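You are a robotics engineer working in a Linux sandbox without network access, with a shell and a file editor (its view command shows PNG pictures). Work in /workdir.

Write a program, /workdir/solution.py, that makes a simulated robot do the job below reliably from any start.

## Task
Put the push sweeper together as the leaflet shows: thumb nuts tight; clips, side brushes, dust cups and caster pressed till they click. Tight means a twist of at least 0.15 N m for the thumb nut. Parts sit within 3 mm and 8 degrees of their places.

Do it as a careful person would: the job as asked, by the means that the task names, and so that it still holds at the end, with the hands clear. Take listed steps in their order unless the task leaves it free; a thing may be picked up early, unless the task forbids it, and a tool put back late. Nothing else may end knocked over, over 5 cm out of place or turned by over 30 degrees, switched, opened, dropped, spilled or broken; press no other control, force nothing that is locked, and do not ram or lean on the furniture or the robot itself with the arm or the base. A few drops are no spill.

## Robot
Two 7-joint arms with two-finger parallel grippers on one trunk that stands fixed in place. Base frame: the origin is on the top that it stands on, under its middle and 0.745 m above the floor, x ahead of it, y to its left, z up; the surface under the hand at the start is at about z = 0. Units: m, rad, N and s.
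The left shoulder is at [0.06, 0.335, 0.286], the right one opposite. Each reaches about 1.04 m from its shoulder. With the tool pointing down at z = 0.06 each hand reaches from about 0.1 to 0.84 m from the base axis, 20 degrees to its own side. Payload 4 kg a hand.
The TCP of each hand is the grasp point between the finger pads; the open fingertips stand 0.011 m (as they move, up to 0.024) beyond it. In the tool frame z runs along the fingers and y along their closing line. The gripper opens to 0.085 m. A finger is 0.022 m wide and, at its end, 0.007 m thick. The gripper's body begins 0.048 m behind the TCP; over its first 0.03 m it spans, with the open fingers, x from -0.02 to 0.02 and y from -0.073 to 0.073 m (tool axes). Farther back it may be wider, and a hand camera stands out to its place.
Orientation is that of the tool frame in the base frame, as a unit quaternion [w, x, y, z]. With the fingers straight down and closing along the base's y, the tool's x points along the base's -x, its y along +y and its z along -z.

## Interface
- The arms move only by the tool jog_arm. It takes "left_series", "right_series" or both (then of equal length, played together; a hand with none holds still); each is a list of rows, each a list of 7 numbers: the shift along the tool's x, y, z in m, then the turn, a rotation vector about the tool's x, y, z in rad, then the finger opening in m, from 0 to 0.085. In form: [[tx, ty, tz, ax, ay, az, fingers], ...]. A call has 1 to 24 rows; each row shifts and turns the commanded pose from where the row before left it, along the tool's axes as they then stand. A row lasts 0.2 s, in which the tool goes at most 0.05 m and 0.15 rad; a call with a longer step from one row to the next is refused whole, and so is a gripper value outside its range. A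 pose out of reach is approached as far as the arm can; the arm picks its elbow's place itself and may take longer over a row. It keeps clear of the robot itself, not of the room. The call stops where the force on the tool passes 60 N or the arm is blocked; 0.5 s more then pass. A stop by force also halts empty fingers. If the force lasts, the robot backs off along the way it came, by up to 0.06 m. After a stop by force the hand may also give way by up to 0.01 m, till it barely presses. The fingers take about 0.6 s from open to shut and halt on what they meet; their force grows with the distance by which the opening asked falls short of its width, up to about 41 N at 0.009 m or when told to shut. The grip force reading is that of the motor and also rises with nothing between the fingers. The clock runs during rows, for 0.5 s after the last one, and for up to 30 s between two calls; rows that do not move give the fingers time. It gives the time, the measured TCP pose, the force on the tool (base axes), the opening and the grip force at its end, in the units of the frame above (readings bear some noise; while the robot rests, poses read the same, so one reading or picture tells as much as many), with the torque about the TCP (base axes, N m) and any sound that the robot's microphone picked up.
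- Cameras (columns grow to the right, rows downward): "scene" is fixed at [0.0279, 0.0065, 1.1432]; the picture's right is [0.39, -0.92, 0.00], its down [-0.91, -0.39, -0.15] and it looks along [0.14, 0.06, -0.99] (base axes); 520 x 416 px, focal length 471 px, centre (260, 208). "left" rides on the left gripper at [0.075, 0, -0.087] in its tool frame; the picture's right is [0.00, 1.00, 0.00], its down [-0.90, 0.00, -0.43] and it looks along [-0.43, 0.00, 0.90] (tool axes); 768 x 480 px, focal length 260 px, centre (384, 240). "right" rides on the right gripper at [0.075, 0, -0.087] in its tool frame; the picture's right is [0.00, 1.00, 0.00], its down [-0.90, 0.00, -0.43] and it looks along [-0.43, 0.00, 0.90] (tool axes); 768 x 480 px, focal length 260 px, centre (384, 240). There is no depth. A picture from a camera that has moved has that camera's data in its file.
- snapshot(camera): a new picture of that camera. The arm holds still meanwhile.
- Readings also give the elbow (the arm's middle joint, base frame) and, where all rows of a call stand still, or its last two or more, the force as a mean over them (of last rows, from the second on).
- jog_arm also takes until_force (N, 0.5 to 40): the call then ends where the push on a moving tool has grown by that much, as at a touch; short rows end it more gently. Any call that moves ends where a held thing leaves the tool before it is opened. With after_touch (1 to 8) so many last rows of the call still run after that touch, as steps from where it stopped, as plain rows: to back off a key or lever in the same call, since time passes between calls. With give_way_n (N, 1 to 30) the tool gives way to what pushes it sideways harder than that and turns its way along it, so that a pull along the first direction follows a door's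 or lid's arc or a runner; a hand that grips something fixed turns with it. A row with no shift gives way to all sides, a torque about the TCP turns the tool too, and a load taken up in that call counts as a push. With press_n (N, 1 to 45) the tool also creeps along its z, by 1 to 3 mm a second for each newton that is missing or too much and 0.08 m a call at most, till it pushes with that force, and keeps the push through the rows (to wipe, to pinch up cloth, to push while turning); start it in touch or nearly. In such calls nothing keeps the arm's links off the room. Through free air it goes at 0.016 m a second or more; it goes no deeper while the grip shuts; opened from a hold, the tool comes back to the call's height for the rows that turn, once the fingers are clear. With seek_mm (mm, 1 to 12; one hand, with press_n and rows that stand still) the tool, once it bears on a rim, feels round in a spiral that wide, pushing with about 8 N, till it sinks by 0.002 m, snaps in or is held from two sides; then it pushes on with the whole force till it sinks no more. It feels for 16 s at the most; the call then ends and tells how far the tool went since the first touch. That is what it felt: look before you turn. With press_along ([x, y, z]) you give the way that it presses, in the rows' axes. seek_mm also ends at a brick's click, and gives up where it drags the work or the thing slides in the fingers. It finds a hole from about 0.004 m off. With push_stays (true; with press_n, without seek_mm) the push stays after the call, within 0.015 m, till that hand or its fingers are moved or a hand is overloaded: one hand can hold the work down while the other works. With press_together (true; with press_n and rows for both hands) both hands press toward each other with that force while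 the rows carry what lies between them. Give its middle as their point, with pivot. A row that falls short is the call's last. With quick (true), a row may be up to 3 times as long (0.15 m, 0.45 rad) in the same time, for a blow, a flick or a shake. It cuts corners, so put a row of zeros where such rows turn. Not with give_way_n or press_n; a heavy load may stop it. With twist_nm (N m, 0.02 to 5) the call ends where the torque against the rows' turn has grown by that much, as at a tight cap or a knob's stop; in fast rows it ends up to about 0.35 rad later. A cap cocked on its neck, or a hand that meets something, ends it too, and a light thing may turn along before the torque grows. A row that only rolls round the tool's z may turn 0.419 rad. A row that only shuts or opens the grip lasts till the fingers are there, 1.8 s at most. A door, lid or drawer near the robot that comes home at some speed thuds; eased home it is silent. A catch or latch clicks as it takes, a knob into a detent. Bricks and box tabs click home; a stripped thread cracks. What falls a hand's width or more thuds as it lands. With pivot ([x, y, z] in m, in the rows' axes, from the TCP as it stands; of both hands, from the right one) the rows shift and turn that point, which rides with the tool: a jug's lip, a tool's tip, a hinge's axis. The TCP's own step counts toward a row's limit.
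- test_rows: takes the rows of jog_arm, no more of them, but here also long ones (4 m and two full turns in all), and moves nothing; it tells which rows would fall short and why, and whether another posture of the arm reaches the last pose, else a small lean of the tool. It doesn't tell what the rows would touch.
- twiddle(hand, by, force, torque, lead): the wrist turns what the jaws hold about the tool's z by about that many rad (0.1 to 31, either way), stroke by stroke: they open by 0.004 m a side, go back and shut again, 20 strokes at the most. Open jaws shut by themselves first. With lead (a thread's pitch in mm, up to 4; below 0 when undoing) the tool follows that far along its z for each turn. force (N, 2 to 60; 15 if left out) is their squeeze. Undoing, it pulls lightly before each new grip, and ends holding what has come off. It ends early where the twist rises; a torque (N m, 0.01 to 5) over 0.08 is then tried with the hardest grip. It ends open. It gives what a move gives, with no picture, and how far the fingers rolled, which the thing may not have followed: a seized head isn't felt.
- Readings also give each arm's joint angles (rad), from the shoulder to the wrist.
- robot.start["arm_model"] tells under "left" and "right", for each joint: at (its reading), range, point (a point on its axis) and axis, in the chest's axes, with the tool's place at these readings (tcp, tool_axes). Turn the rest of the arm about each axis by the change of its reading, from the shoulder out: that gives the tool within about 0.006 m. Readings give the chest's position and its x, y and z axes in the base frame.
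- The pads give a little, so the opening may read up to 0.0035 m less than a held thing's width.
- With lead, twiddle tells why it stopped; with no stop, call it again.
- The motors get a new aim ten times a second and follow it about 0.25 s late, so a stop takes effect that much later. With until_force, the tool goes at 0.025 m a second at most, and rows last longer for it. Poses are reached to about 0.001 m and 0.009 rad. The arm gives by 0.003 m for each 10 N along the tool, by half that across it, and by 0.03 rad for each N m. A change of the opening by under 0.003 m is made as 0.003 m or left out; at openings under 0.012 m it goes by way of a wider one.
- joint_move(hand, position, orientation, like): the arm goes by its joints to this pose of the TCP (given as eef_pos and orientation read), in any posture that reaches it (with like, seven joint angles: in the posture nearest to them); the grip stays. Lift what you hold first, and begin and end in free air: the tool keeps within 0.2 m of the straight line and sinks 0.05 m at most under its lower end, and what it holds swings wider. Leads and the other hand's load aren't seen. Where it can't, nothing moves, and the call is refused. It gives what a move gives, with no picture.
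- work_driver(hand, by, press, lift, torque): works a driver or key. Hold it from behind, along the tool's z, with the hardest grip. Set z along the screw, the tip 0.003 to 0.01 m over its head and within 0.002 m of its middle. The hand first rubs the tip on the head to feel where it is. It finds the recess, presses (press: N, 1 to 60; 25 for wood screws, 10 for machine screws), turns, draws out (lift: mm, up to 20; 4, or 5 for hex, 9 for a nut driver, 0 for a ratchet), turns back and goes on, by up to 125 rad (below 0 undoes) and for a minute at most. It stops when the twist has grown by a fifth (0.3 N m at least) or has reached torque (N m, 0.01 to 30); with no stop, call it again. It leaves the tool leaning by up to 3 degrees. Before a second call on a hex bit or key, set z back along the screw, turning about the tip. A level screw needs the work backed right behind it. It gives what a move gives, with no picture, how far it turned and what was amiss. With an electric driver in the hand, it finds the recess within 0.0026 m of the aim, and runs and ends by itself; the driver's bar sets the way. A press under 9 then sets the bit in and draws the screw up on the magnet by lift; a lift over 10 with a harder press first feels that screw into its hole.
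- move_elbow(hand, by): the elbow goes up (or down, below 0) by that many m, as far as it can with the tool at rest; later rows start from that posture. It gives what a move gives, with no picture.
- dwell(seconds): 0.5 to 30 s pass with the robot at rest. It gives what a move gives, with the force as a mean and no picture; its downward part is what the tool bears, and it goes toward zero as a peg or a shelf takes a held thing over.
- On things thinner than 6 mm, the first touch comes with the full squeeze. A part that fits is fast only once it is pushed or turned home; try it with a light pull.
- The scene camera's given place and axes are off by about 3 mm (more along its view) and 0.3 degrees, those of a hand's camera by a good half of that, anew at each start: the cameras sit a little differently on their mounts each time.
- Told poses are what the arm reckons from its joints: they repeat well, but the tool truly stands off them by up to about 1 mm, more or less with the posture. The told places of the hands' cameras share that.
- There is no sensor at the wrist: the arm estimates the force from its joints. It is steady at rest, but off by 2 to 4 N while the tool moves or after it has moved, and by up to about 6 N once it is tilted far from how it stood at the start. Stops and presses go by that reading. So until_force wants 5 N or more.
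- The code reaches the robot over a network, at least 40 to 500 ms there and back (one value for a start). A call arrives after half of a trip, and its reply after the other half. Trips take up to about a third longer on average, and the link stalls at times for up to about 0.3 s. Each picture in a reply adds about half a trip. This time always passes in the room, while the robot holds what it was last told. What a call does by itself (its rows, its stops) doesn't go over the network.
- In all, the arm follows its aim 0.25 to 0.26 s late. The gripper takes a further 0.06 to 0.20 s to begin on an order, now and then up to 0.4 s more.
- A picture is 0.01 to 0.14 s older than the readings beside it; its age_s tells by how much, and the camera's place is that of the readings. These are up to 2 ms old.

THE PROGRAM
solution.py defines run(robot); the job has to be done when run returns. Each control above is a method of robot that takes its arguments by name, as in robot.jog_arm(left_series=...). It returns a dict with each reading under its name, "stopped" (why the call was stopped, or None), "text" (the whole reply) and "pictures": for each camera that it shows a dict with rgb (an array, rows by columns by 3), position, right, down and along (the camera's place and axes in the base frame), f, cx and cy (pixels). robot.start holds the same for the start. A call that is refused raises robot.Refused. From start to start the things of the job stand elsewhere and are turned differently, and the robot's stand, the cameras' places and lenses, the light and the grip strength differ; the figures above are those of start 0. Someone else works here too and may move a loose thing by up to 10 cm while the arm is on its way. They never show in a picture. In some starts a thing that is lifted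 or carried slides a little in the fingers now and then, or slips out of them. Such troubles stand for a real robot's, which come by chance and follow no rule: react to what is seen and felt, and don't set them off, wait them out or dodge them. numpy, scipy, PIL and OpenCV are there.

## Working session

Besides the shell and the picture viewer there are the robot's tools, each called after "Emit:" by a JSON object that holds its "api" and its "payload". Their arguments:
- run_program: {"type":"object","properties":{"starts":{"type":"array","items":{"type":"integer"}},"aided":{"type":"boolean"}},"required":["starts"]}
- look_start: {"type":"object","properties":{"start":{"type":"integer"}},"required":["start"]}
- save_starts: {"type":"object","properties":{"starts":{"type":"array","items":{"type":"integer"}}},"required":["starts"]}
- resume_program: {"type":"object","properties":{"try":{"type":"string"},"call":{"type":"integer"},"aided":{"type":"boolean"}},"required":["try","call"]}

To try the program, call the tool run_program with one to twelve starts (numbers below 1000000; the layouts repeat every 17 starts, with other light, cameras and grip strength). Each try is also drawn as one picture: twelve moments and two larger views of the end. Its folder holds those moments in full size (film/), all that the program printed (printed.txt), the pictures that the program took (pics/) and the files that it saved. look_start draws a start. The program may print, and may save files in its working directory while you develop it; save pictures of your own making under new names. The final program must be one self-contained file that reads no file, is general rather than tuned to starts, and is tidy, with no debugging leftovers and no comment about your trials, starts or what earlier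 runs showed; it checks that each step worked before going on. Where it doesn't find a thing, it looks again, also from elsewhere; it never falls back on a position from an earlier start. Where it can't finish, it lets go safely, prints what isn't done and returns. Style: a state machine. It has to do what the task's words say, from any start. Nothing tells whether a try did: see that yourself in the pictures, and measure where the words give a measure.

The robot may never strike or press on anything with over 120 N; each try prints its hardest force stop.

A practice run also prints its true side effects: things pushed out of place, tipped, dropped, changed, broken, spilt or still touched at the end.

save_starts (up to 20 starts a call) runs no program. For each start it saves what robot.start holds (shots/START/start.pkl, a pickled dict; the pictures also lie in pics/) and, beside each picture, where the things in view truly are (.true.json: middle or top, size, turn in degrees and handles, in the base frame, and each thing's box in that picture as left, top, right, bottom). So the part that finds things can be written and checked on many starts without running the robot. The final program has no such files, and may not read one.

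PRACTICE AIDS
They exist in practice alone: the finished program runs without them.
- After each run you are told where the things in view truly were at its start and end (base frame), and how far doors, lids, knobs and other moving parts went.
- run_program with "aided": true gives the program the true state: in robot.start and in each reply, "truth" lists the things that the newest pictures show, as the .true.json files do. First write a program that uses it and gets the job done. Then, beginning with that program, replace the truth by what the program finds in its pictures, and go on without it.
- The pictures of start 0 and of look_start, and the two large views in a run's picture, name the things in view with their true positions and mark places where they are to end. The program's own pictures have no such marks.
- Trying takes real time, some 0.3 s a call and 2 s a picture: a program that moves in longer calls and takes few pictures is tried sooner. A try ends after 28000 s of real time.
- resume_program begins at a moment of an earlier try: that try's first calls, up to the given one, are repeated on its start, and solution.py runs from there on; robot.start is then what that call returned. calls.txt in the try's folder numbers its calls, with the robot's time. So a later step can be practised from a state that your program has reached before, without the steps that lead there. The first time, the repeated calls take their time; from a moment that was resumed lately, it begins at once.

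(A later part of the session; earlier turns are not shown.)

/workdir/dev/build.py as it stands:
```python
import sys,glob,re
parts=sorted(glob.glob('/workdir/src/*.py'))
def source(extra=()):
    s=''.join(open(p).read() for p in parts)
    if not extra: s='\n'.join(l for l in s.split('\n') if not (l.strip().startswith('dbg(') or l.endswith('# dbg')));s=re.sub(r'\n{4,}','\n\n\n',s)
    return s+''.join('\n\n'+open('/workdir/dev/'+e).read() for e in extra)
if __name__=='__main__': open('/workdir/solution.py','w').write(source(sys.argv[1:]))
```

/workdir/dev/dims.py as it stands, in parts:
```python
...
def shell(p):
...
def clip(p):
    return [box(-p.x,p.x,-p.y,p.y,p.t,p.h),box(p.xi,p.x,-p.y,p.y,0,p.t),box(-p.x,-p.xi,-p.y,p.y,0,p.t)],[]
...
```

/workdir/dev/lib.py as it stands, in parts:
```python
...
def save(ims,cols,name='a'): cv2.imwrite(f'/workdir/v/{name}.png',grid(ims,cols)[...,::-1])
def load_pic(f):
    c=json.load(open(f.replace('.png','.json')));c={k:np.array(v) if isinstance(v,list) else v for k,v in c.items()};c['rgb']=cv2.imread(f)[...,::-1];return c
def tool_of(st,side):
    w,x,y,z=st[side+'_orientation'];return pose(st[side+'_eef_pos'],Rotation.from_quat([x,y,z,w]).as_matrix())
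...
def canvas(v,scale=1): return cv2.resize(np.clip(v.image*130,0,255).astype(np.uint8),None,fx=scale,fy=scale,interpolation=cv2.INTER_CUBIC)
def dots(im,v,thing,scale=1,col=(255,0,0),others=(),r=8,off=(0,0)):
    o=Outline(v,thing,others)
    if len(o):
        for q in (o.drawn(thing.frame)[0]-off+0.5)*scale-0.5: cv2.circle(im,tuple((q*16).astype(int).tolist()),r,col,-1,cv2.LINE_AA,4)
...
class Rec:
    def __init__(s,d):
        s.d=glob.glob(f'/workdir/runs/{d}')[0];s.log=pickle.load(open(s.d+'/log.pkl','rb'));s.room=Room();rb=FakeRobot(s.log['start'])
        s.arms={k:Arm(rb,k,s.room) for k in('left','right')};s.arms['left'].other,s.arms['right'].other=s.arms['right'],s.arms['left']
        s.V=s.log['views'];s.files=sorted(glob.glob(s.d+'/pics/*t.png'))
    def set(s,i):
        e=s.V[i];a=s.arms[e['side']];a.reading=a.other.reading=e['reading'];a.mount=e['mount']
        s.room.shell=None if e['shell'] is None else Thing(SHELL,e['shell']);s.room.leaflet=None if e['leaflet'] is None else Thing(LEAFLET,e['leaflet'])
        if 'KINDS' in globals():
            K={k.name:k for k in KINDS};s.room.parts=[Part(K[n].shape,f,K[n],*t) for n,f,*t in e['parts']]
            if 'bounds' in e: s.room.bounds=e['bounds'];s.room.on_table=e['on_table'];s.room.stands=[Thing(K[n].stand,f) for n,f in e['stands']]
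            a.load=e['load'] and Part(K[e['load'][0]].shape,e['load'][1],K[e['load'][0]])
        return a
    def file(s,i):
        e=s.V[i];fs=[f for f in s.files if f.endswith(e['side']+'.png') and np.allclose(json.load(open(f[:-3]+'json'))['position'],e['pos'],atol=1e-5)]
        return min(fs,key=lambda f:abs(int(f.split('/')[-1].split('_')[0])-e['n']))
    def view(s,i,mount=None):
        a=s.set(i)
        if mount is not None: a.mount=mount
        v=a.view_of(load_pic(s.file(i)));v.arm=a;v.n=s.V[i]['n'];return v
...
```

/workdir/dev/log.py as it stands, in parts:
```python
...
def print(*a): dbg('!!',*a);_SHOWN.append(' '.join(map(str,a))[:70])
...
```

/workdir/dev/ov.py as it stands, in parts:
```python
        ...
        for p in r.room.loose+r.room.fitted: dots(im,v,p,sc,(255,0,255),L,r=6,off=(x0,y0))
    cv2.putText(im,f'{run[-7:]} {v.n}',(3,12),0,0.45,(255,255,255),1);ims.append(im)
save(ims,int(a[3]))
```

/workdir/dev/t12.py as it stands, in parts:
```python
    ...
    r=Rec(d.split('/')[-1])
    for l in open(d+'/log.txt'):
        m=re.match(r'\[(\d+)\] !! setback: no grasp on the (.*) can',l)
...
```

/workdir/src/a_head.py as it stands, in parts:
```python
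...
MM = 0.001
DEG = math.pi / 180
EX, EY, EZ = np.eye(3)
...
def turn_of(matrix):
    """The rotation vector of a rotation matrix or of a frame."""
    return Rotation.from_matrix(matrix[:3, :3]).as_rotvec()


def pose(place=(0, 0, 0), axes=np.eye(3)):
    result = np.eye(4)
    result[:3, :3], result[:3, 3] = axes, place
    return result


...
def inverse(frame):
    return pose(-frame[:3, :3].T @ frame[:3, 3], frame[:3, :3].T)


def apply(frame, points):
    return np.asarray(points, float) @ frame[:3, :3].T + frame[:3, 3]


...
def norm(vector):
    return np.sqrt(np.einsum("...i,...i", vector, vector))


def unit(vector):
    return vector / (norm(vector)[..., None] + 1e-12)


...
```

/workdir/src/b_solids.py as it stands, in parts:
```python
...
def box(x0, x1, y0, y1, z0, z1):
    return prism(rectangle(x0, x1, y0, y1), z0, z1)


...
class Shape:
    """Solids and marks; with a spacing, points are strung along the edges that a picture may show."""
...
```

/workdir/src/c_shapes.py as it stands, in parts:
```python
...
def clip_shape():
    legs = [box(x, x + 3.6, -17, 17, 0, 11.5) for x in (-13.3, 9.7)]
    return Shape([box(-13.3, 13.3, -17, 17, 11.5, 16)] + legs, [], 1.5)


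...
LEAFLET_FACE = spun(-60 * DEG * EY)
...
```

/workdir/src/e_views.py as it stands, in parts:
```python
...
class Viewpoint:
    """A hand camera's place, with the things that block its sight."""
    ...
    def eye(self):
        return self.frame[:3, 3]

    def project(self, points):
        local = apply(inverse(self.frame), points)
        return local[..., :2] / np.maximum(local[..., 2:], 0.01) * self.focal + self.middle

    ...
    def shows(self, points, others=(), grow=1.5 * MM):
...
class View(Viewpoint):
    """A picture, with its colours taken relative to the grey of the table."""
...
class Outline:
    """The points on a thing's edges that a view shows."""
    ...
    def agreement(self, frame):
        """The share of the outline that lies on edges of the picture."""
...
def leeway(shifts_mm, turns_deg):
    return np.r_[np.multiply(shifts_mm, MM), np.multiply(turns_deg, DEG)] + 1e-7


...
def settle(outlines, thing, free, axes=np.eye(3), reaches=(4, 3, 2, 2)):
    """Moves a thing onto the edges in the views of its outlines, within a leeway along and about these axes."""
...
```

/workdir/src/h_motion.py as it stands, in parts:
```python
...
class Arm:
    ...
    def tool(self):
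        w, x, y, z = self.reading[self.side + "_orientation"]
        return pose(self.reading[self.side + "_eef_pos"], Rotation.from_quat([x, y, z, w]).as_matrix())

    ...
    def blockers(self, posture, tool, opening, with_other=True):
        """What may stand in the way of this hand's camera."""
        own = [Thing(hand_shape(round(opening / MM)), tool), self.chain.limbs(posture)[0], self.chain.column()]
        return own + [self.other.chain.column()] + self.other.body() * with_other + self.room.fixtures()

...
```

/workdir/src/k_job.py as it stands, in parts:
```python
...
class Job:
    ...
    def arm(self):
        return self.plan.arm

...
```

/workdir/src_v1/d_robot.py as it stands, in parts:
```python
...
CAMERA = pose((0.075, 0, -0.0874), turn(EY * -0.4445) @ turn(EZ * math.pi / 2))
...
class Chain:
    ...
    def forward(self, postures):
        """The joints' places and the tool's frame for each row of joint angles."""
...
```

View /workdir/v/a.png

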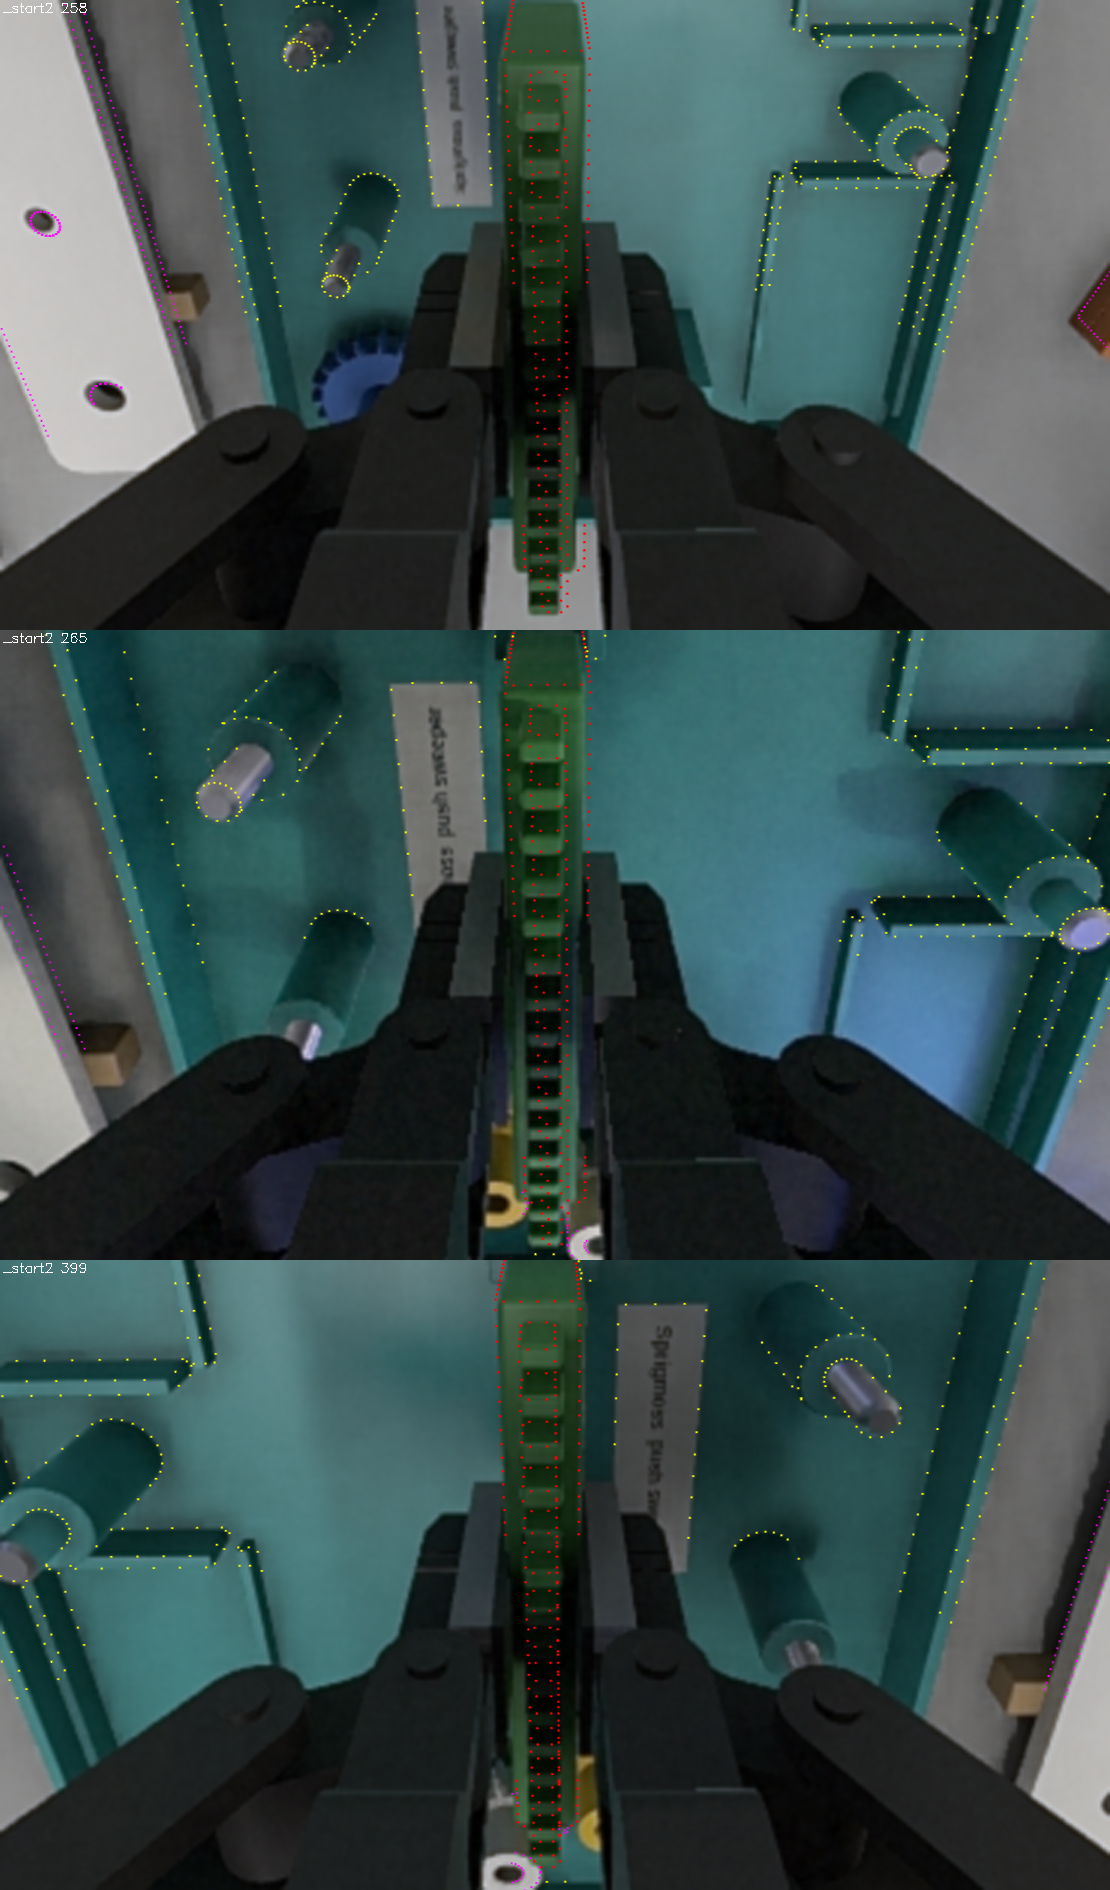

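```bash
cd /workdir/dev; cat > t26.py <<'E'
from lib import *
import lib;lib.dbg=lambda *a:None
# nominal in-hand outline on first in-hand views of a kind
ims=[]
for run in sorted(glob.glob('/workdir/runs/'+sys.argv[1])):
    r=Rec(run.split('/')[-1]);prev=None
    for i,e in enumerate(r.V):
        if e['load'] and prev is None and e['load'][0].startswith(sys.argv[2]):
            v=r.view(i);x0,y0,x1,y1=300,200,470,370;sc=3
            im=cv2.resize(np.clip(v.image[y0:y1,x0:x1]**0.8*140,0,255).astype(np.uint8),None,fx=sc,fy=sc,interpolation=cv2.INTER_CUBIC)
            if len(ims)%2==0 or 1: dots(im,v,v.arm.carried,sc,(0,255,255),r=10,off=(x0,y0))
            cv2.putText(im,f'{run[-7:]} {v.n}',(3,12),0,0.45,(255,255,255),1);ims.append(im)
        prev=e['load']
save(ims[:6],3)
E
python t26.py '014_*' clip
```

```text
(no output)
```

View /workdir/v/a.png

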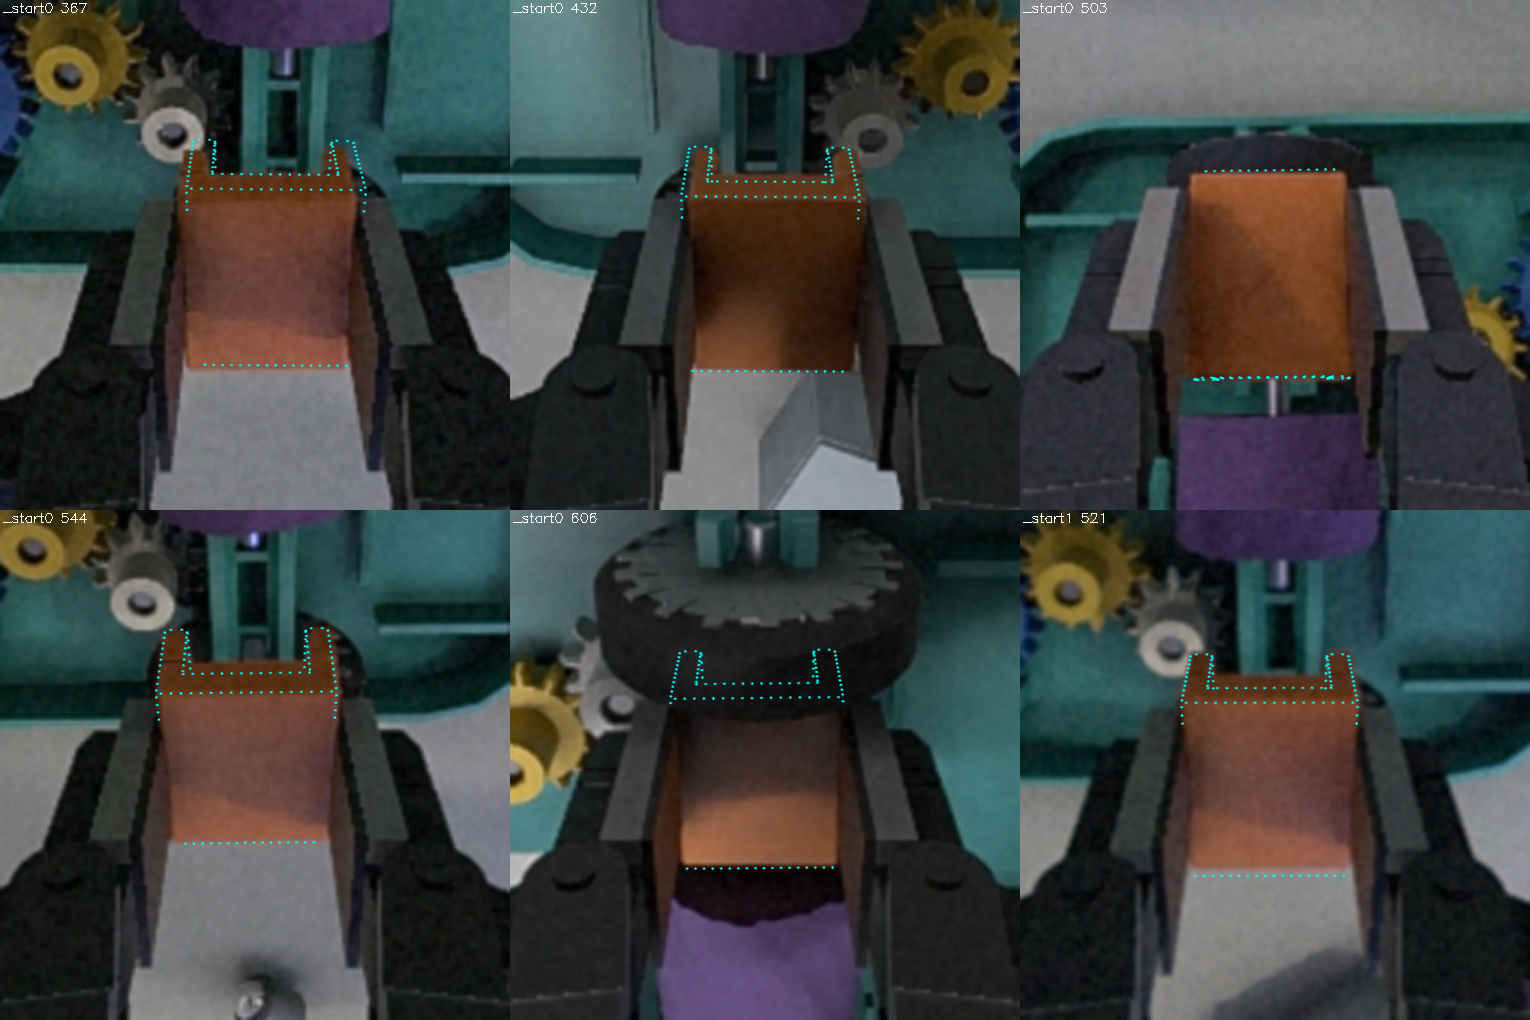

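```bash
cd /workdir/dev; cat > t27.py <<'E'
from lib import *
import lib;lib.dbg=lambda *a:None
# rectified leaflet from the nearest views
best=[]
for run in sorted(glob.glob('/workdir/runs/01[234]_*')):
    try: r=Rec(run.split('/')[-1])
    except Exception as e: continue
    for i,e in enumerate(r.V):
        if e['leaflet'] is None: continue
        c=apply(e['leaflet']@LEAFLET_FACE,np.array([0.15,0,0]));d=norm(c-e['pos'])
        side=e['side'];T=tool_of(e['reading'],side)@CAMERA
        cosang=unit(c-e['pos'])@T[:3,2]
        if cosang>0.75: best.append((d/cosang,run,i))
best.sort();print(best[:8])
ims=[]
for d,run,i in best[:2]:
    r=Rec(run.split('/')[-1]);e=r.V[i];pic=load_pic(r.file(i));a=r.arms[e['side']]
    v=View(pic,e['mount'],[])
    g=np.mgrid[0.31:0:-0.0003,0.215:-0.215:-0.0003];P=np.stack([g[0],g[1],0*g[0]],-1)
    px=v.project(apply(e['leaflet']@LEAFLET_FACE,P)).astype(np.float32)
    ims.append(cv2.remap(canvas(v),px,None,cv2.INTER_CUBIC))
save(ims[:1],1)
E
python t27.py; ls /workdir/v | head -50
```

```text
[(np.float64(0.2676967252390756), '/workdir/runs/014_start1', 222), (np.float64(0.316864100646663), '/workdir/runs/014_start1', 181), (np.float64(0.34447306699855934), '/workdir/runs/014_start0', 94), (np.float64(0.35225426591397185), '/workdir/runs/014_start4', 51), (np.float64(0.3675247020241941), '/workdir/runs/014_start1', 206), (np.float64(0.38291680536149647), '/workdir/runs/014_start0', 96), (np.float64(0.3908976428531329), '/workdir/runs/013_start1', 192), (np.float64(0.3909119736833641), '/workdir/runs/014_start0', 99)]
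a.png
b.png
lay.png
lay2.png
```

View /workdir/v/a.png

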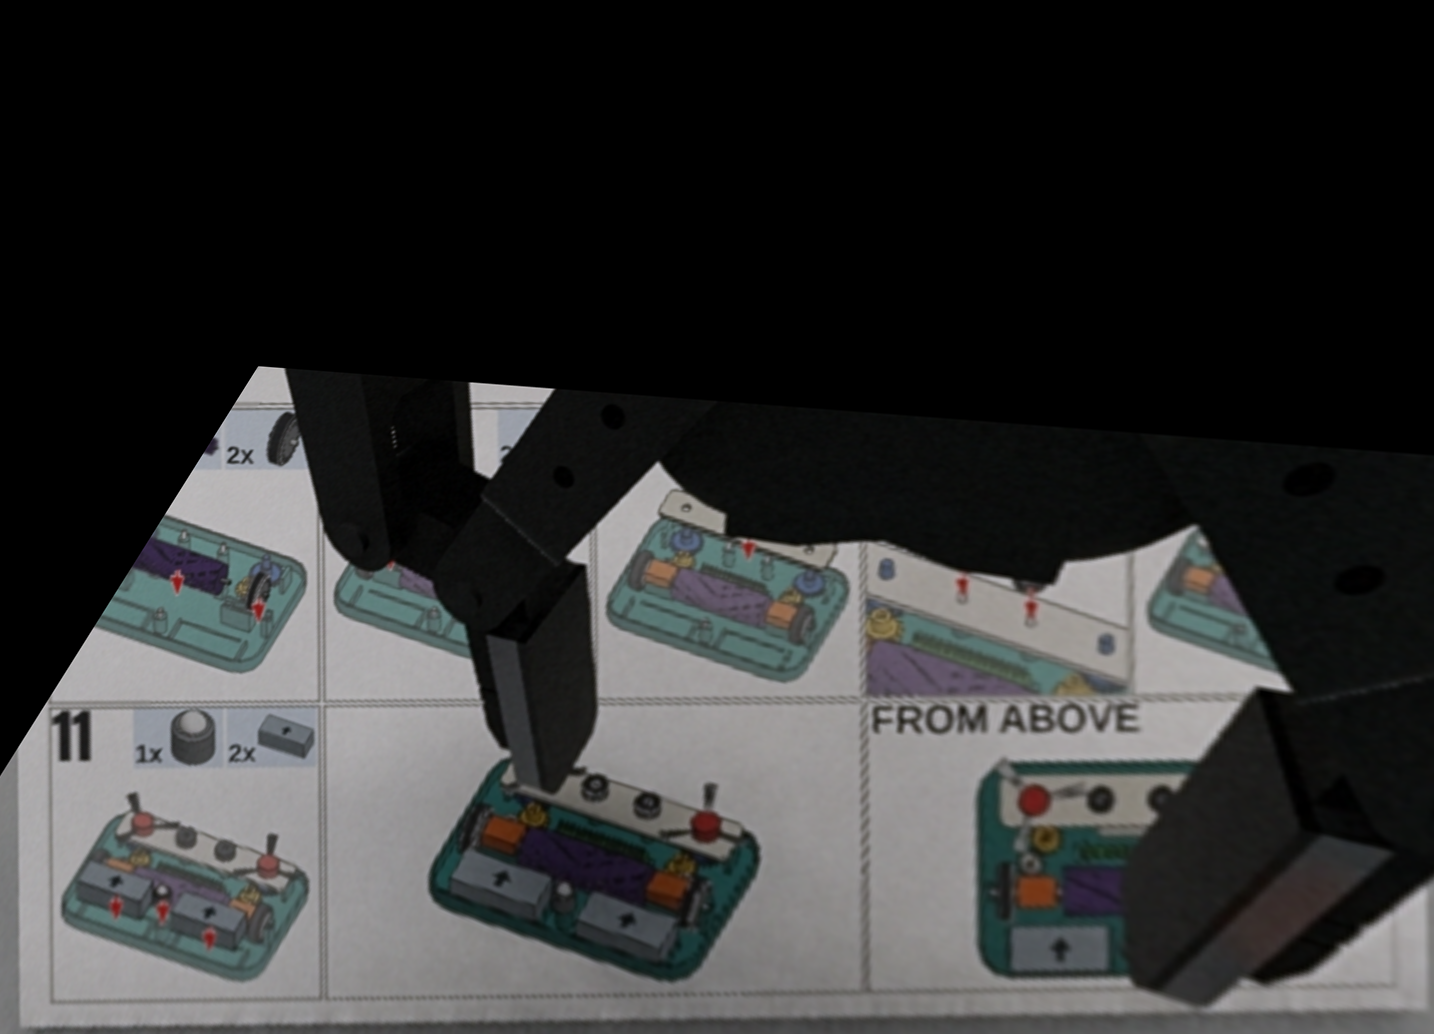

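```bash
cd /workdir/dev; cat > t28.py <<'E'
from lib import *
import lib;lib.dbg=lambda *a:None
ims=[]
for run in ['014_start0','014_start1','014_start2']:
    r=Rec(run);best={}
    last=min(i for i,e in enumerate(r.V) if sum(p[0]=='wheel' and p[2] for p in e['parts'])==2)
    for i,e in list(enumerate(r.V))[last:last+30]:
        a=r.set(i);vp=Viewpoint(a.tool@CAMERA,a.blockers(a.posture,a.tool,a.opening))
        for s in (1,-1):
            c=apply(r.room.shell.frame,np.array([-19,s*112.25,31.1])*MM);to=apply(inverse(r.room.shell.frame),vp.eye)-np.array([-19,s*112.25,31.1])*MM
            face=np.sign(to[1]*s);pts=apply(r.room.shell.frame,np.array([[-19+dx,s*(112.25+face*7),45] for dx in (-15,0,15)])*MM)
            if vp.shows(pts,[a.carried] if a.load else []).all():
                m=abs(unit(to)[1])/norm(to)
                if m>best.get((s,face),(0,))[0]: best[s,face]=(m,i,c)
    for k in ((1,1),(1,-1),(-1,1),(-1,-1)):
        if k in best:
            m,i,c=best[k];v=r.view(i);q=v.project(c);h=int(0.04*260/norm(c-v.eye))+5
            im=cv2.getRectSubPix(np.clip(v.image**0.6*170,0,255).astype(np.uint8),(2*h,2*h),tuple(map(float,q)));im=cv2.resize(im,(330,330),interpolation=cv2.INTER_CUBIC)
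            cv2.putText(im,f'{run[-1]} {v.n} side{k[0]} {"out" if k[1]>0 else "in"}',(3,12),0,0.45,(255,255,0),1);ims.append(im)
        else: ims.append(np.zeros((330,330,3),np.uint8))
save(ims,4)
E
python t28.py
```

```text
(no output)
```

View /workdir/v/a.png

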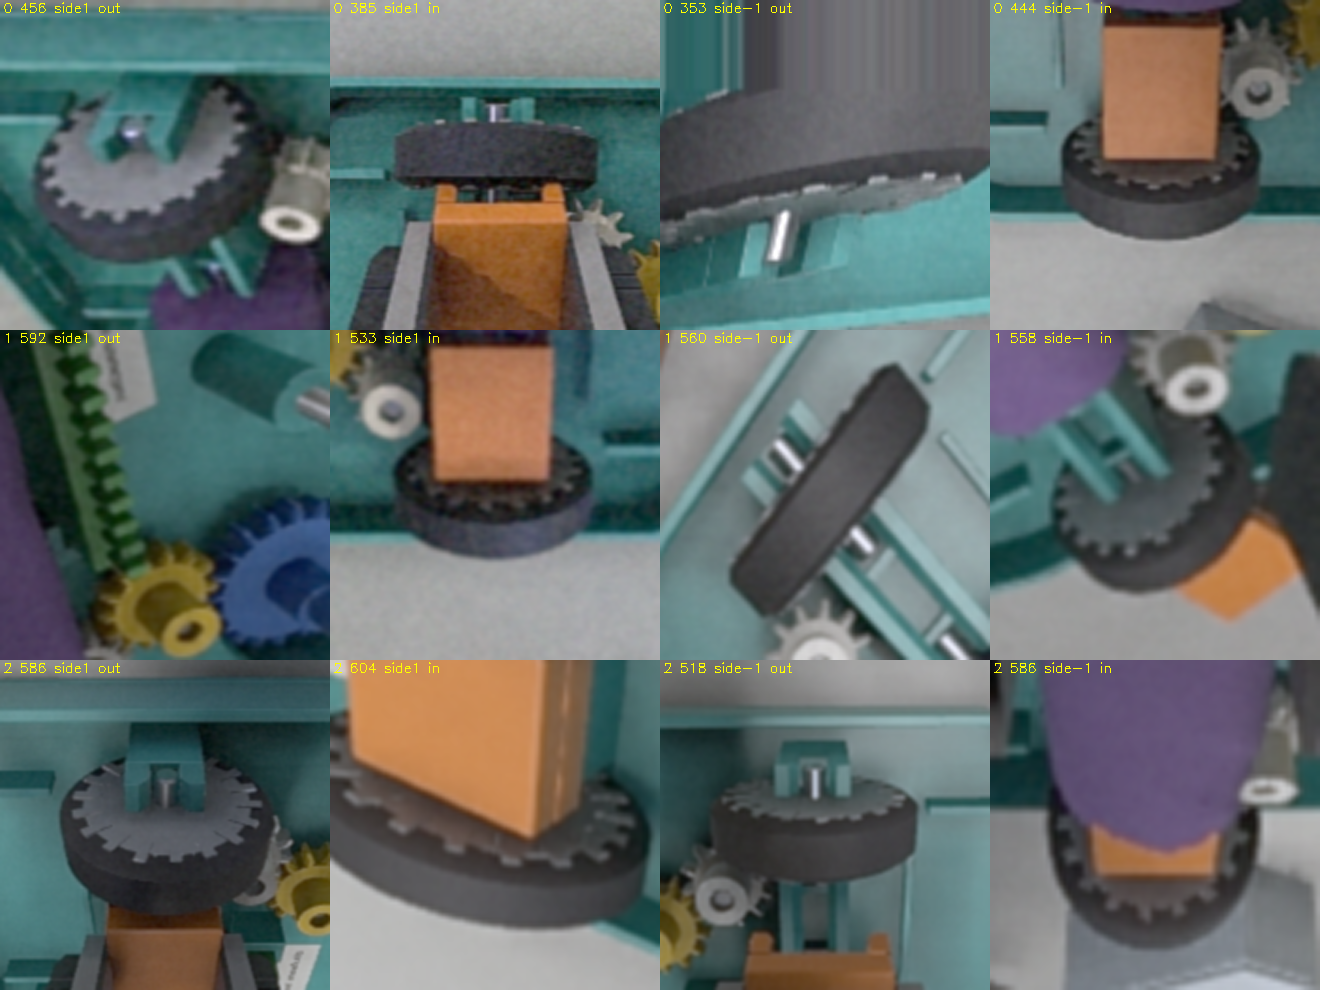

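```bash
cd /workdir && python - <<'E'
import re
p='src/c_shapes.py';s=open(p).read()
s=s.replace("""    legs = [box(x, x + 3.6, -17, 17, 0, 11.5) for x in (-13.3, 9.7)]
    return Shape([box(-13.3, 13.3, -17, 17, 11.5, 16)] + legs, [], 1.5)""","""    legs = [box(x, x + 3.6, -17, 17, 0, 8.4) for x in (-13.3, 9.7)]
    return Shape([box(-13.3, 13.3, -17, 17, 8.4, 16)] + legs, [], 1.5)""")
open(p,'w').write(s)
E
cd dev; cat > t29.py <<'E'
from lib import *
import lib;lib.dbg=lambda *a:None
import re
def inhand(view,load,tool):
    across=tool[:3,1];up=unit(EZ-across*across[2]);axes=np.c_[np.cross(across,up),across,up]
    o=Outline(view,load);a0=o.agreement(load.frame)
    f=settle([o],load,leeway((0.4,0.7,0.7),(0.5,1.5,1.5)),axes,(3,3,2,2))
    return a0,o.agreement(f),f,axes
for run in sorted(glob.glob('/workdir/runs/'+sys.argv[1])):
    r=Rec(run.split('/')[-1]);prev=None;txt=open(run+'/log.txt').read();print(run[-7:])
    for i,e in enumerate(r.V):
        if e['load'] and prev is None:
            out=''
            for j in (i,i+1):
                if not r.V[j]['load']: continue
                v=r.view(j);arm=v.arm;arm.load.frame=e['load'][1];load=arm.carried
                a0,a1,f,axes=inhand(v,load,arm.tool);foot=np.array([0,0,0.])
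                d=(apply(f,foot)-apply(load.frame,foot))@axes/MM;t=turn_of(f@inverse(load.frame))@axes/DEG
                out+=f' | {a0:.2f} {a1:.2f} {d.round(1)} {t.round(1)}'
            m=[(int(a),float(b)) for n,a,b in re.findall(r'\[(\d+)\]   insert (\d+) gap (\S+)',txt) if int(n)>e['n'] and int(n)<e['n']+16]
            print(e['n'],e['load'][0][:7],re.sub(' +',' ',out),m[:1])
        prev=e['load']
E
python t29.py '014_*'
```

```text
_start0
61 small g  | 0.84 0.85 [-0.1 0.1 0.1] [ 0. -0.1 -0.5] | 0.58 0.80 [ 0.1 -0.3 0.5] [ 0.1 0.2 -0.5] [(0, 0.7)]
99 small g  | 0.79 0.83 [ 0. -0.2 -0. ] [-0. -0.4 0.5] | 0.75 0.81 [-0.1 -0.1 -0.1] [-0.1 -0.3 0.4] [(0, 1.2)]
127 middle   | 0.39 0.72 [-0.3 -0.7 -0.9] [ 0.1 -0.8 -0.2] | 0.46 0.78 [-0.2 -0.6 -0.4] [-0. -0.5 0.6] [(0, 1.6)]
155 middle   | 0.73 0.78 [ 0. -0.2 0.2] [0. 0.1 0.2] | 0.74 0.76 [-0. -0. 0.1] [0.1 0. 0.7] [(0, 1.4)]
183 large g  | 0.59 0.64 [-0.4 -0.1 -0. ] [ 0.2 0.6 -0.6] | 0.55 0.60 [-0.3 0.3 0.3] [0.1 1. 0.3] [(0, 1.0)]
212 large g  | 0.60 0.70 [ 0.4 -0.3 -0.2] [ 0. -1.3 0.5] | 0.53 0.68 [ 0.5 -0.5 0. ] [-0.1 -1.4 0.3] [(0, 1.8)]
243 comb  | 0.68 0.73 [ 0.1 -0.2 -0. ] [ 0. -0.2 -0.5] | 0.59 0.71 [ 0.2 -0.1 0.3] [ 0.1 -0.3 -0.4] [(0, 1.8)]
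272 roller  | 0.43 0.54 [-0.2 -0. 0.5] [ 0. -1. -0.1] | 0.44 0.54 [ 0.2 -0.1 0.8] [ 0. 1.1 -0.1] [(0, 1.1)]
298 wheel  | 0.55 0.59 [0. 0.2 0.2] [-0. -0.1 -0. ] | 0.53 0.59 [ 0.1 -0. 0.4] [-0. -0.1 -0.2] [(0, 1.4)]
330 wheel  | 0.55 0.62 [-0. 0.3 0.3] [-0.1 -0. -0.3] | 0.51 0.57 [0.1 0.3 0.4] [-0.1 -0.1 -0.2] [(0, 0.9)]
367 clip  | 0.17 0.44 [ 0.2 -0.2 0.7] [-0. 0.7 0.4] | 0.55 0.78 [0.2 0.6 0.1] [-0. 0.2 0.5] [(0, 14.2)]
432 clip  | 0.56 0.89 [-0.1 0.8 0.1] [-0. 1.2 -0.8] | 0.55 0.77 [0.2 0.7 0.1] [ 0. -0.7 -0.4] [(0, 1.3)]
503 clip  | 0.68 0.91 [ 0.2 0. -0.4] [ 0. 0.7 -1.1] | 0.82 0.92 [-0.1 0. -0.5] [0. 0.7 0.3] []
544 clip  | 0.74 0.73 [ 0.1 0. -0.2] [ 0.1 -0.2 -0. ] | 0.74 0.75 [-0. 0.1 0.1] [-0. -0. -0.1] [(0, 1.8)]
606 clip  | 0.11 0.25 [-0.2 -0. -0.6] [ 0.1 0.4 -0.6] | 0.11 0.24 [-0.2 0. -0.5] [ 0.1 0.4 -0.7] []
_start1
55 small g  | 0.60 0.79 [-0.2 -0.6 -0.3] [ 0. -0. 0.2] | 0.39 0.72 [-0.4 -0.3 -0.7] [-0.1 -0. 0.2] [(0, 0.3)]
91 small g  | 0.56 0.70 [0.3 0.4 0.2] [ 0.1 -0.3 -0.3] []
156 small g  | 0.73 0.75 [0.1 0.1 0.2] [ 0. -0.4 0.3] | 0.54 0.75 [0.1 0.5 0.4] [-0. -0.1 0. ] [(0, 2.4)]
184 middle   | 0.74 0.78 [0. 0.2 0.1] [-0.1 -0.4 1. ] | 0.74 0.77 [ 0. 0. -0.1] [-0.1 -0.4 0.5] [(0, 0.7)]
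214 middle   | 0.44 0.73 [0.3 0.8 0.6] [-0.1 0.2 -0.2] | 0.36 0.69 [0.3 0.8 0.6] [0. 0.2 0.1] [(0, 1.2)]
243 large g  | 0.52 0.57 [-0.1 0.3 0.4] [-0. 0.5 -0. ] | 0.50 0.56 [-0.1 0.2 0.7] [0.1 0.8 0. ] [(0, 0.8)]
271 large g  | 0.34 0.38 [ 0.2 -0.2 -0.3] [ 0. -0.9 0.2] | 0.46 0.55 [-0.1 -0.5 0.2] [-0.2 0.3 -0.2] [(0, 18.0)]
312 comb  | 0.50 0.69 [0.3 0.1 0. ] [-0.2 -0. -0.6] | 0.47 0.70 [0.3 0.3 0.1] [-0.2 -0. -0.5] [(0, 1.3)]
347 roller  | 0.40 0.65 [0.1 0.2 0.7] [ 0. 1.7 -0.1] | 0.33 0.61 [-0.1 -0.4 0.7] [ 0. 1.7 -0.2] [(0, 2.6)]
393 roller  | 0.43 0.56 [-0.2 0.1 0.2] [-0. -1.3 0.2] []
420 roller  | 0.35 0.50 [-0.1 -0.3 0.5] [ 0. -0.5 0. ] | 0.33 0.42 [-0.1 -0.2 0.6] [-0. -0.5 0. ] [(0, 1.1)]
448 wheel  | 0.53 0.65 [-0.3 -0. -0.5] [-0. 0. 0.1] | 0.47 0.63 [-0.3 -0.1 -0.3] [-0. -0.2 0.3] [(0, 1.7)]
488 wheel  | 0.34 0.46 [ 0.2 -0. 0.7] [0. 0.1 0. ] | 0.32 0.47 [0.3 0.1 0.8] [ 0. 0.2 -0.3] [(0, 1.0)]
521 clip  | 0.47 0.83 [-0.5 0.1 -0.9] [-0. 1.2 0.1] | 0.36 0.88 [-0.4 -0.1 -0.8] [0.1 0. 0.1] [(0, 1.8)]
580 clip  | 0.29 0.33 [-0.1 -0.3 0.1] [ 0. 0.4 -0. ] | 0.28 0.32 [-0.2 -0.2 -0.1] [0. 0.3 0. ] []
636 clip  | 0.67 0.88 [-0.2 -0.1 -0.2] [-0.1 1.7 0.2] | 0.56 0.82 [-0.2 0.3 -0.6] [-0. 1.3 -0.9] []
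670 clip  | 0.35 0.76 [ 0.2 -0.1 0.6] [ 0.1 0.9 -0.4] | 0.65 0.84 [ 0. -0.3 -0.4] [ 0. 1.4 -0.3] []
705 clip  | 0.73 0.84 [-0.3 -0.1 -0.5] [ 0.1 1.4 -0.2] | 0.73 0.87 [-0.2 -0.3 -0.7] [ 0.1 1.4 -0.5] []
739 clip  | 0.82 0.91 [ 0.1 -0.4 -0.1] [ 0. -0.1 -0.1] | 0.75 0.91 [-0.1 -0. -0.2] [-0. 1.5 -0.4] []
773 clip  | 0.52 0.61 [ 0.1 -0.3 -0.1] [ 0. 0.9 -0.1] | 0.42 0.75 [ 0.1 0.1 -0.1] [-0. 2.5 -0.4] []
807 clip  | 0.74 0.75 [-0. 0.1 -0.1] [-0.1 0.2 -0.3] | 0.68 0.83 [-0.4 -0.4 -0.1] [ 0. 1.6 -0.2] []
841 clip  | 0.34 0.77 [ 0.3 -0.1 0.6] [ 0. 0.4 -0.3] | 0.47 0.87 [ 0.2 -0. 0.2] [ 0.1 1.4 -0.5] []
875 clip  | 0.73 0.88 [ 0.2 -0.1 0.3] [ 0. -0.6 -0.3] | 0.59 0.88 [-0.2 0.1 -0.5] [-0. -0.6 -0.5] []
909 clip  | 0.74 0.81 [ 0. 0.3 -0. ] [-0.1 -0. -0.4] | 0.64 0.87 [ 0.1 -0. -0.1] [ 0. 1.3 -0.3] []
943 clip  | 0.68 0.83 [0.3 0.2 0.3] [ 0. -0.6 -0.4] | 0.62 0.79 [-0.4 -0.1 -0.2] [-0. 1.5 -0.7] []
977 clip  | 0.39 0.75 [ 0.5 -0.1 1.1] [ 0. -1. -0.4] | 0.79 0.92 [-0.2 -0.4 -0. ] [ 0. 1. -0.5] []
_start2
56 small g  | 0.57 0.72 [-0.2 -0.4 -0.3] [ 0. -0. -0.3] | 0.68 0.69 [-0.1 0.1 0.1] [-0. -0. 0.] [(0, 0.7)]
85 small g  | 0.57 0.73 [-0.2 -0.1 -0.6] [-0.1 -0.5 0.2] | 0.52 0.65 [-0.1 -0.3 -0.4] [ 0.1 -0.4 0. ] [(0, 1.9)]
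112 middle   | 0.42 0.72 [-0.1 -0.3 -0.6] [-0.1 -0.7 0.5] | 0.59 0.62 [-0. 0.1 -0.1] [-0. -0.7 0.3] [(0, 1.1)]
143 middle   | 0.64 0.79 [-0.1 -0.4 -0.2] [ 0.1 -0.4 0.4] | 0.67 0.76 [ 0. -0.3 0.3] [ 0. -0.5 0.1] [(0, 1.4)]
170 large g  | 0.37 0.63 [ 0.7 -1. 0.1] [-0. -1.7 -0.6] | 0.34 0.61 [ 0.5 -1.1 -0.1] [ 0.1 -1.6 -0.7] [(0, 1.0)]
198 large g  | 0.39 0.67 [-0.3 -1.1 0.2] [-0. 0.6 -0.1] | 0.48 0.53 [-0.2 -0.4 0.1] [-0.2 0.3 0.1] [(0, 15.8)]
233 comb  | 0.43 0.63 [ 0.2 -0.1 0.3] [-0. -0.2 0.2] []
258 comb  | 0.16 0.69 [ 0.1 -0.9 0.6] [ 0.1 0.5 -0.5] | 0.23 0.50 [0.1 0. 0.6] [-0. 0.4 0.9] [(0, 16.0)]
397 comb  | 0.48 0.64 [ 0.1 0.4 -0. ] [ 0.1 -0.5 -0.1] | 0.57 0.65 [-0.2 0.2 0.1] [-0.1 -0.5 0. ] [(0, 1.2)]
426 roller  | 0.40 0.61 [-0.1 -0.6 0.6] [ 0. 0.7 -0.1] | 0.44 0.56 [ 0.2 -0.1 0.3] [ 0. 0.6 -0.1] [(0, 0.9)]
451 wheel  | 0.49 0.54 [-0.2 -0.2 -0. ] [ 0.1 -0.2 0.3] | 0.53 0.62 [ 0.1 -0.2 0.6] [ 0.1 -0.2 -0.1] [(0, 1.9)]
484 wheel  | 0.47 0.57 [-0.2 0.4 -0.1] [-0.1 -0.1 -0.5] | 0.60 0.59 [ 0. -0.2 -0. ] [ 0.1 0.1 -0.2] [(0, 1.2)]
518 clip  | 0.20 0.81 [-0.4 -0.8 -1. ] [ 0. 0.1 -0.2] | 0.78 0.88 [-0.2 0.1 -0.3] [ 0. -0.2 -0.3] [(0, 1.4)]
584 clip  | 0.61 0.74 [-0.2 -0.3 -0.2] [-0. 0.5 0. ] | 0.45 0.51 [-0. -0.2 0.2] [ 0.1 -0. -0.1] [(0, 1.5)]
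655 clip  | 0.37 0.37 [ 0.1 -0.2 0.1] [-0. -0.4 -0.1] | 0.12 0.19 [0. 0.4 0. ] [ 0. -0.3 -0.5] []
698 clip  | 0.61 0.85 [-0.2 0.2 -0.4] [ 0. 0.1 -0.6] | 0.84 0.88 [0. 0.1 0. ] [-0. 0.3 -0.3] []
818 clip  | 0.10 0.20 [ 0.1 -0.7 0.4] [0. 0.6 0.4] | 0.14 0.21 [ 0.1 -0.5 0.3] [-0. 0.4 0.5] []
_start4
71 small g  | 0.41 0.77 [0.4 0.5 0.7] [0. 0.1 0. ] | 0.52 0.81 [ 0.3 -0.1 0.5] [ 0.1 -0.1 -0.1] [(0, 1.2)]
98 small g  | 0.28 0.79 [0.5 0.3 1. ] [ 0. 0.2 -0.4] | 0.33 0.75 [0.5 0.2 1.2] [ 0. 0.3 -0.3] [(0, 0.5)]
125 middle   | 0.39 0.80 [0.5 0.5 1. ] [-0.1 0.3 0.2] | 0.43 0.81 [0.5 0.7 0.6] [-0.1 -0.3 0.9] [(0, 1.1)]
155 middle   | 0.48 0.64 [ 0.1 -0.1 0.6] [-0.1 0.2 0. ] | 0.42 0.66 [ 0.1 -0.6 0.6] [-0.1 -0.3 0.1] [(0, 1.5)]
190 large g  | 0.51 0.55 [-0.1 -0.2 0.3] [-0.1 0.2 0.3] | 0.50 0.53 [-0. 0.2 -0.1] [ 0.1 -0.2 0. ] [(0, 1.1)]
281 large g  | 0.50 0.59 [ 0. 0. -0.6] [ 0.1 -0.8 -0.2] []
313 large g  | 0.32 0.45 [-0.6 -0.1 -0.4] [ 0.2 0.7 -1.5] | 0.49 0.52 [ 0.1 -0.2 -0.1] [-0. -0.4 0.2] []
352 large g  | 0.54 0.56 [-0.4 -0.1 0. ] [-0. 0.5 -0.2] | 0.55 0.61 [ 0.3 -0.2 0.2] [ 0.1 -0.6 -0. ] [(0, 0.6)]
379 comb  | 0.12 0.62 [-0.7 1. -0.4] [-0.1 0.1 0.1] | 0.17 0.58 [-0.5 0.9 -0.7] [-0.1 0.2 -0.1] [(0, 13.1)]
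429 roller  | 0.36 0.54 [-0.4 0.6 0.2] [ 0. 0.5 -0.2] | 0.34 0.44 [-0.3 0.4 -0.3] [ 0. -0.1 0.5] [(0, 1.7)]
548 wheel  | 0.37 0.46 [0.3 0.2 0.5] [-0.1 0.1 -0.2] | 0.36 0.41 [ 0.2 -0.2 0.3] [0. 0.1 0.3] [(0, 1.8)]
583 wheel  | 0.37 0.77 [0.3 0.1 0.7] [-0. -0. -1.3] []
616 wheel  | 0.57 0.65 [-0.1 0.3 -0.1] [-0.1 -0. 0.1] | 0.56 0.73 [ 0. 0.4 -0.4] [-0.2 0.1 0.4] [(0, 1.1)]
650 clip  | 0.29 0.65 [-0.5 0.3 -0.9] [ 0.1 1.5 -0.7] | 0.17 0.58 [-0.3 0.5 -0.5] [ 0. -0.7 -1. ] [(0, 1.8)]
```

```bash
cd /workdir/dev; cat > t30.py <<'E'
from lib import *
for run in ['014_start2','014_start4']:
  r=Rec(run)
  for side in ('left','right'):
    D=[];J=[]
    for i,e in enumerate(r.V):
        if e['side']!=side: continue
        c=json.load(open(r.file(i)[:-3]+'json'));told=pose(c['position'],Rotation.from_matrix(np.c_[c['right'],c['down'],c['along']]).as_matrix())
        T=tool_of(e['reading'],side);rel=inverse(T)@told;D.append(np.r_[rel[:3,3]/MM,turn_of(rel@inverse(CAMERA))/MM])
        F=r.arms[side].chain.forward(np.array(e['reading'][side+'_joint angles'])[None])[1][0]
        rel=inverse(F)@told;J.append(np.r_[rel[:3,3]/MM,turn_of(rel@inverse(CAMERA))/MM])
    D=np.array(D);J=np.array(J);print(run,side,len(D),D.mean(0),D.std(0),J.std(0))
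print({k:v for k,v in c.items()}, e['reading'][side+'_eef_pos'], e['reading'][side+'_orientation'])
E
python t30.py
```

```text
014_start2 left 92 [ 75.234  -0.218 -87.795   0.129  -0.581   0.923] [0.586 0.709 0.285 1.21  1.184 0.859] [0.683 0.799 0.352 1.162 1.164 1.348]
014_start2 right 98 [ 75.027  -0.014 -87.211   0.332  -0.306   1.072] [0.297 0.333 0.281 1.255 1.251 1.152] [0.479 0.478 0.351 1.225 1.198 1.352]
014_start4 left 73 [ 74.969   0.137 -87.604   0.082  -0.476  -0.757] [0.639 0.701 0.198 0.942 1.16  1.723] [0.706 0.82  0.337 1.054 1.023 2.08 ]
014_start4 right 105 [ 75.069  -0.064 -87.217   0.033  -0.457  -0.695] [0.316 0.367 0.232 1.115 1.116 1.224] [0.363 0.373 0.313 1.205 1.156 1.319]
{'position': [0.0503, 0.0593, 0.3535], 'right': [0.2337, 0.9723, -0.0012], 'down': [0.9721, -0.2336, 0.0244], 'along': [0.0234, -0.0069, -0.9997], 'f': 260.0, 'cx': 384.0, 'cy': 240.0, 'age_s': 0.025} [0.282, -0.3892, 0.4995] [0.001, 0.992, -0.13, 0.002]
```

```bash
cd /workdir/dev; cat > t30.py <<'E'
from lib import *
for run in ['014_start0','014_start1','014_start2','014_start4']:
  r=Rec(run)
  for side in ('left','right'):
    A=[];b=[];Fk=[];bb=[]
    for i,e in enumerate(r.V):
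        if e['side']!=side: continue
        c=json.load(open(r.file(i)[:-3]+'json'));told=pose(c['position'],Rotation.from_matrix(np.c_[c['right'],c['down'],c['along']]).as_matrix())
        T=tool_of(e['reading'],side);R=told[:3,:3]@CAMERA[:3,:3].T
        A.append(np.c_[R,np.eye(3)]);b.append((told[:3,3]-T[:3,3]-R@CAMERA[:3,3])/MM)
        F=r.arms[side].chain.forward(np.array(e['reading'][side+'_joint angles'])[None])[1][0];Fk.append((F[:3,3]-T[:3,3])/MM)
    A=np.vstack(A);b=np.concatenate(b);x=np.linalg.lstsq(np.vstack([A,np.eye(6)*0.3]),np.r_[b,np.zeros(6)],rcond=None)[0]
    res=(b-A@x).reshape(-1,3)
    print(run,side,len(res),'tool-fixed',x[:3].round(2),'base-fixed',x[3:].round(2),'res',res.std(0).round(2),'FK-tool',np.mean(Fk,0).round(2),np.std(Fk,0).round(2))
    if run[-1]=='2' and side=='left': print(b.reshape(-1,3)[20:44].round(1).T)
E
python t30.py
```

```text
014_start0 left 60 tool-fixed [ 0.04 -0.01  0.03] base-fixed [0.97 0.3  0.35] res [0.18 0.18 0.19] FK-tool [0.17 0.14 0.34] [0.31 0.37 0.26]
014_start0 right 89 tool-fixed [ 0.04  0.04 -0.01] base-fixed [-0.07 -0.27 -0.17] res [0.17 0.16 0.2 ] FK-tool [0.22 0.   0.29] [0.36 0.29 0.29]
014_start1 left 41 tool-fixed [-0.01 -0.04  0.18] base-fixed [ 0.3  -0.73  0.31] res [0.22 0.22 0.25] FK-tool [ 0.13 -0.16 -0.15] [0.38 0.38 0.34]
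014_start1 right 195 tool-fixed [ 0.04  0.02 -0.07] base-fixed [-0.33 -0.17 -0.14] res [0.19 0.18 0.25] FK-tool [-0.05 -0.17 -0.15] [0.38 0.34 0.23]
014_start2 left 92 tool-fixed [ 0.03 -0.09  0.  ] base-fixed [ 0.77 -0.41  0.36] res [0.18 0.2  0.22] FK-tool [0.05 0.19 0.01] [0.36 0.33 0.25]
[[ 0.8  0.6  1.1  1.   0.9  0.7  0.6  0.9  1.2  0.7  0.7  0.7  0.7  1.2  0.8  0.9  1.2  0.9  0.9  0.7  0.8  1.   1.1  1.1]
 [-0.4 -0.5 -0.5 -0.6 -0.5 -0.3 -0.  -0.3 -0.6 -0.5 -0.  -0.4 -0.4 -0.5  0.1 -0.5 -0.3 -0.4 -0.8 -0.6 -0.6 -0.5 -0.8 -0.3]
 [ 0.5  0.2  0.4  0.5  0.4  0.5  0.1  0.3  0.2  0.2  0.2  0.4  0.1  0.4  1.1  0.   0.2  0.5  0.5  0.   0.3  1.   0.6  0.5]]
014_start2 right 98 tool-fixed [ 0.01 -0.08 -0.05] base-fixed [-0.32 -0.01 -0.22] res [0.2  0.2  0.26] FK-tool [0.06 0.14 0.02] [0.38 0.33 0.33]
014_start4 left 73 tool-fixed [ 0.05  0.07 -0.02] base-fixed [-0.84 -0.2   0.25] res [0.2  0.25 0.16] FK-tool [0.05 0.09 0.09] [0.36 0.32 0.3 ]
014_start4 right 105 tool-fixed [0.03 0.05 0.04] base-fixed [ 0.14  0.34 -0.13] res [0.24 0.22 0.19] FK-tool [0.01 0.14 0.2 ] [0.36 0.31 0.24]
```

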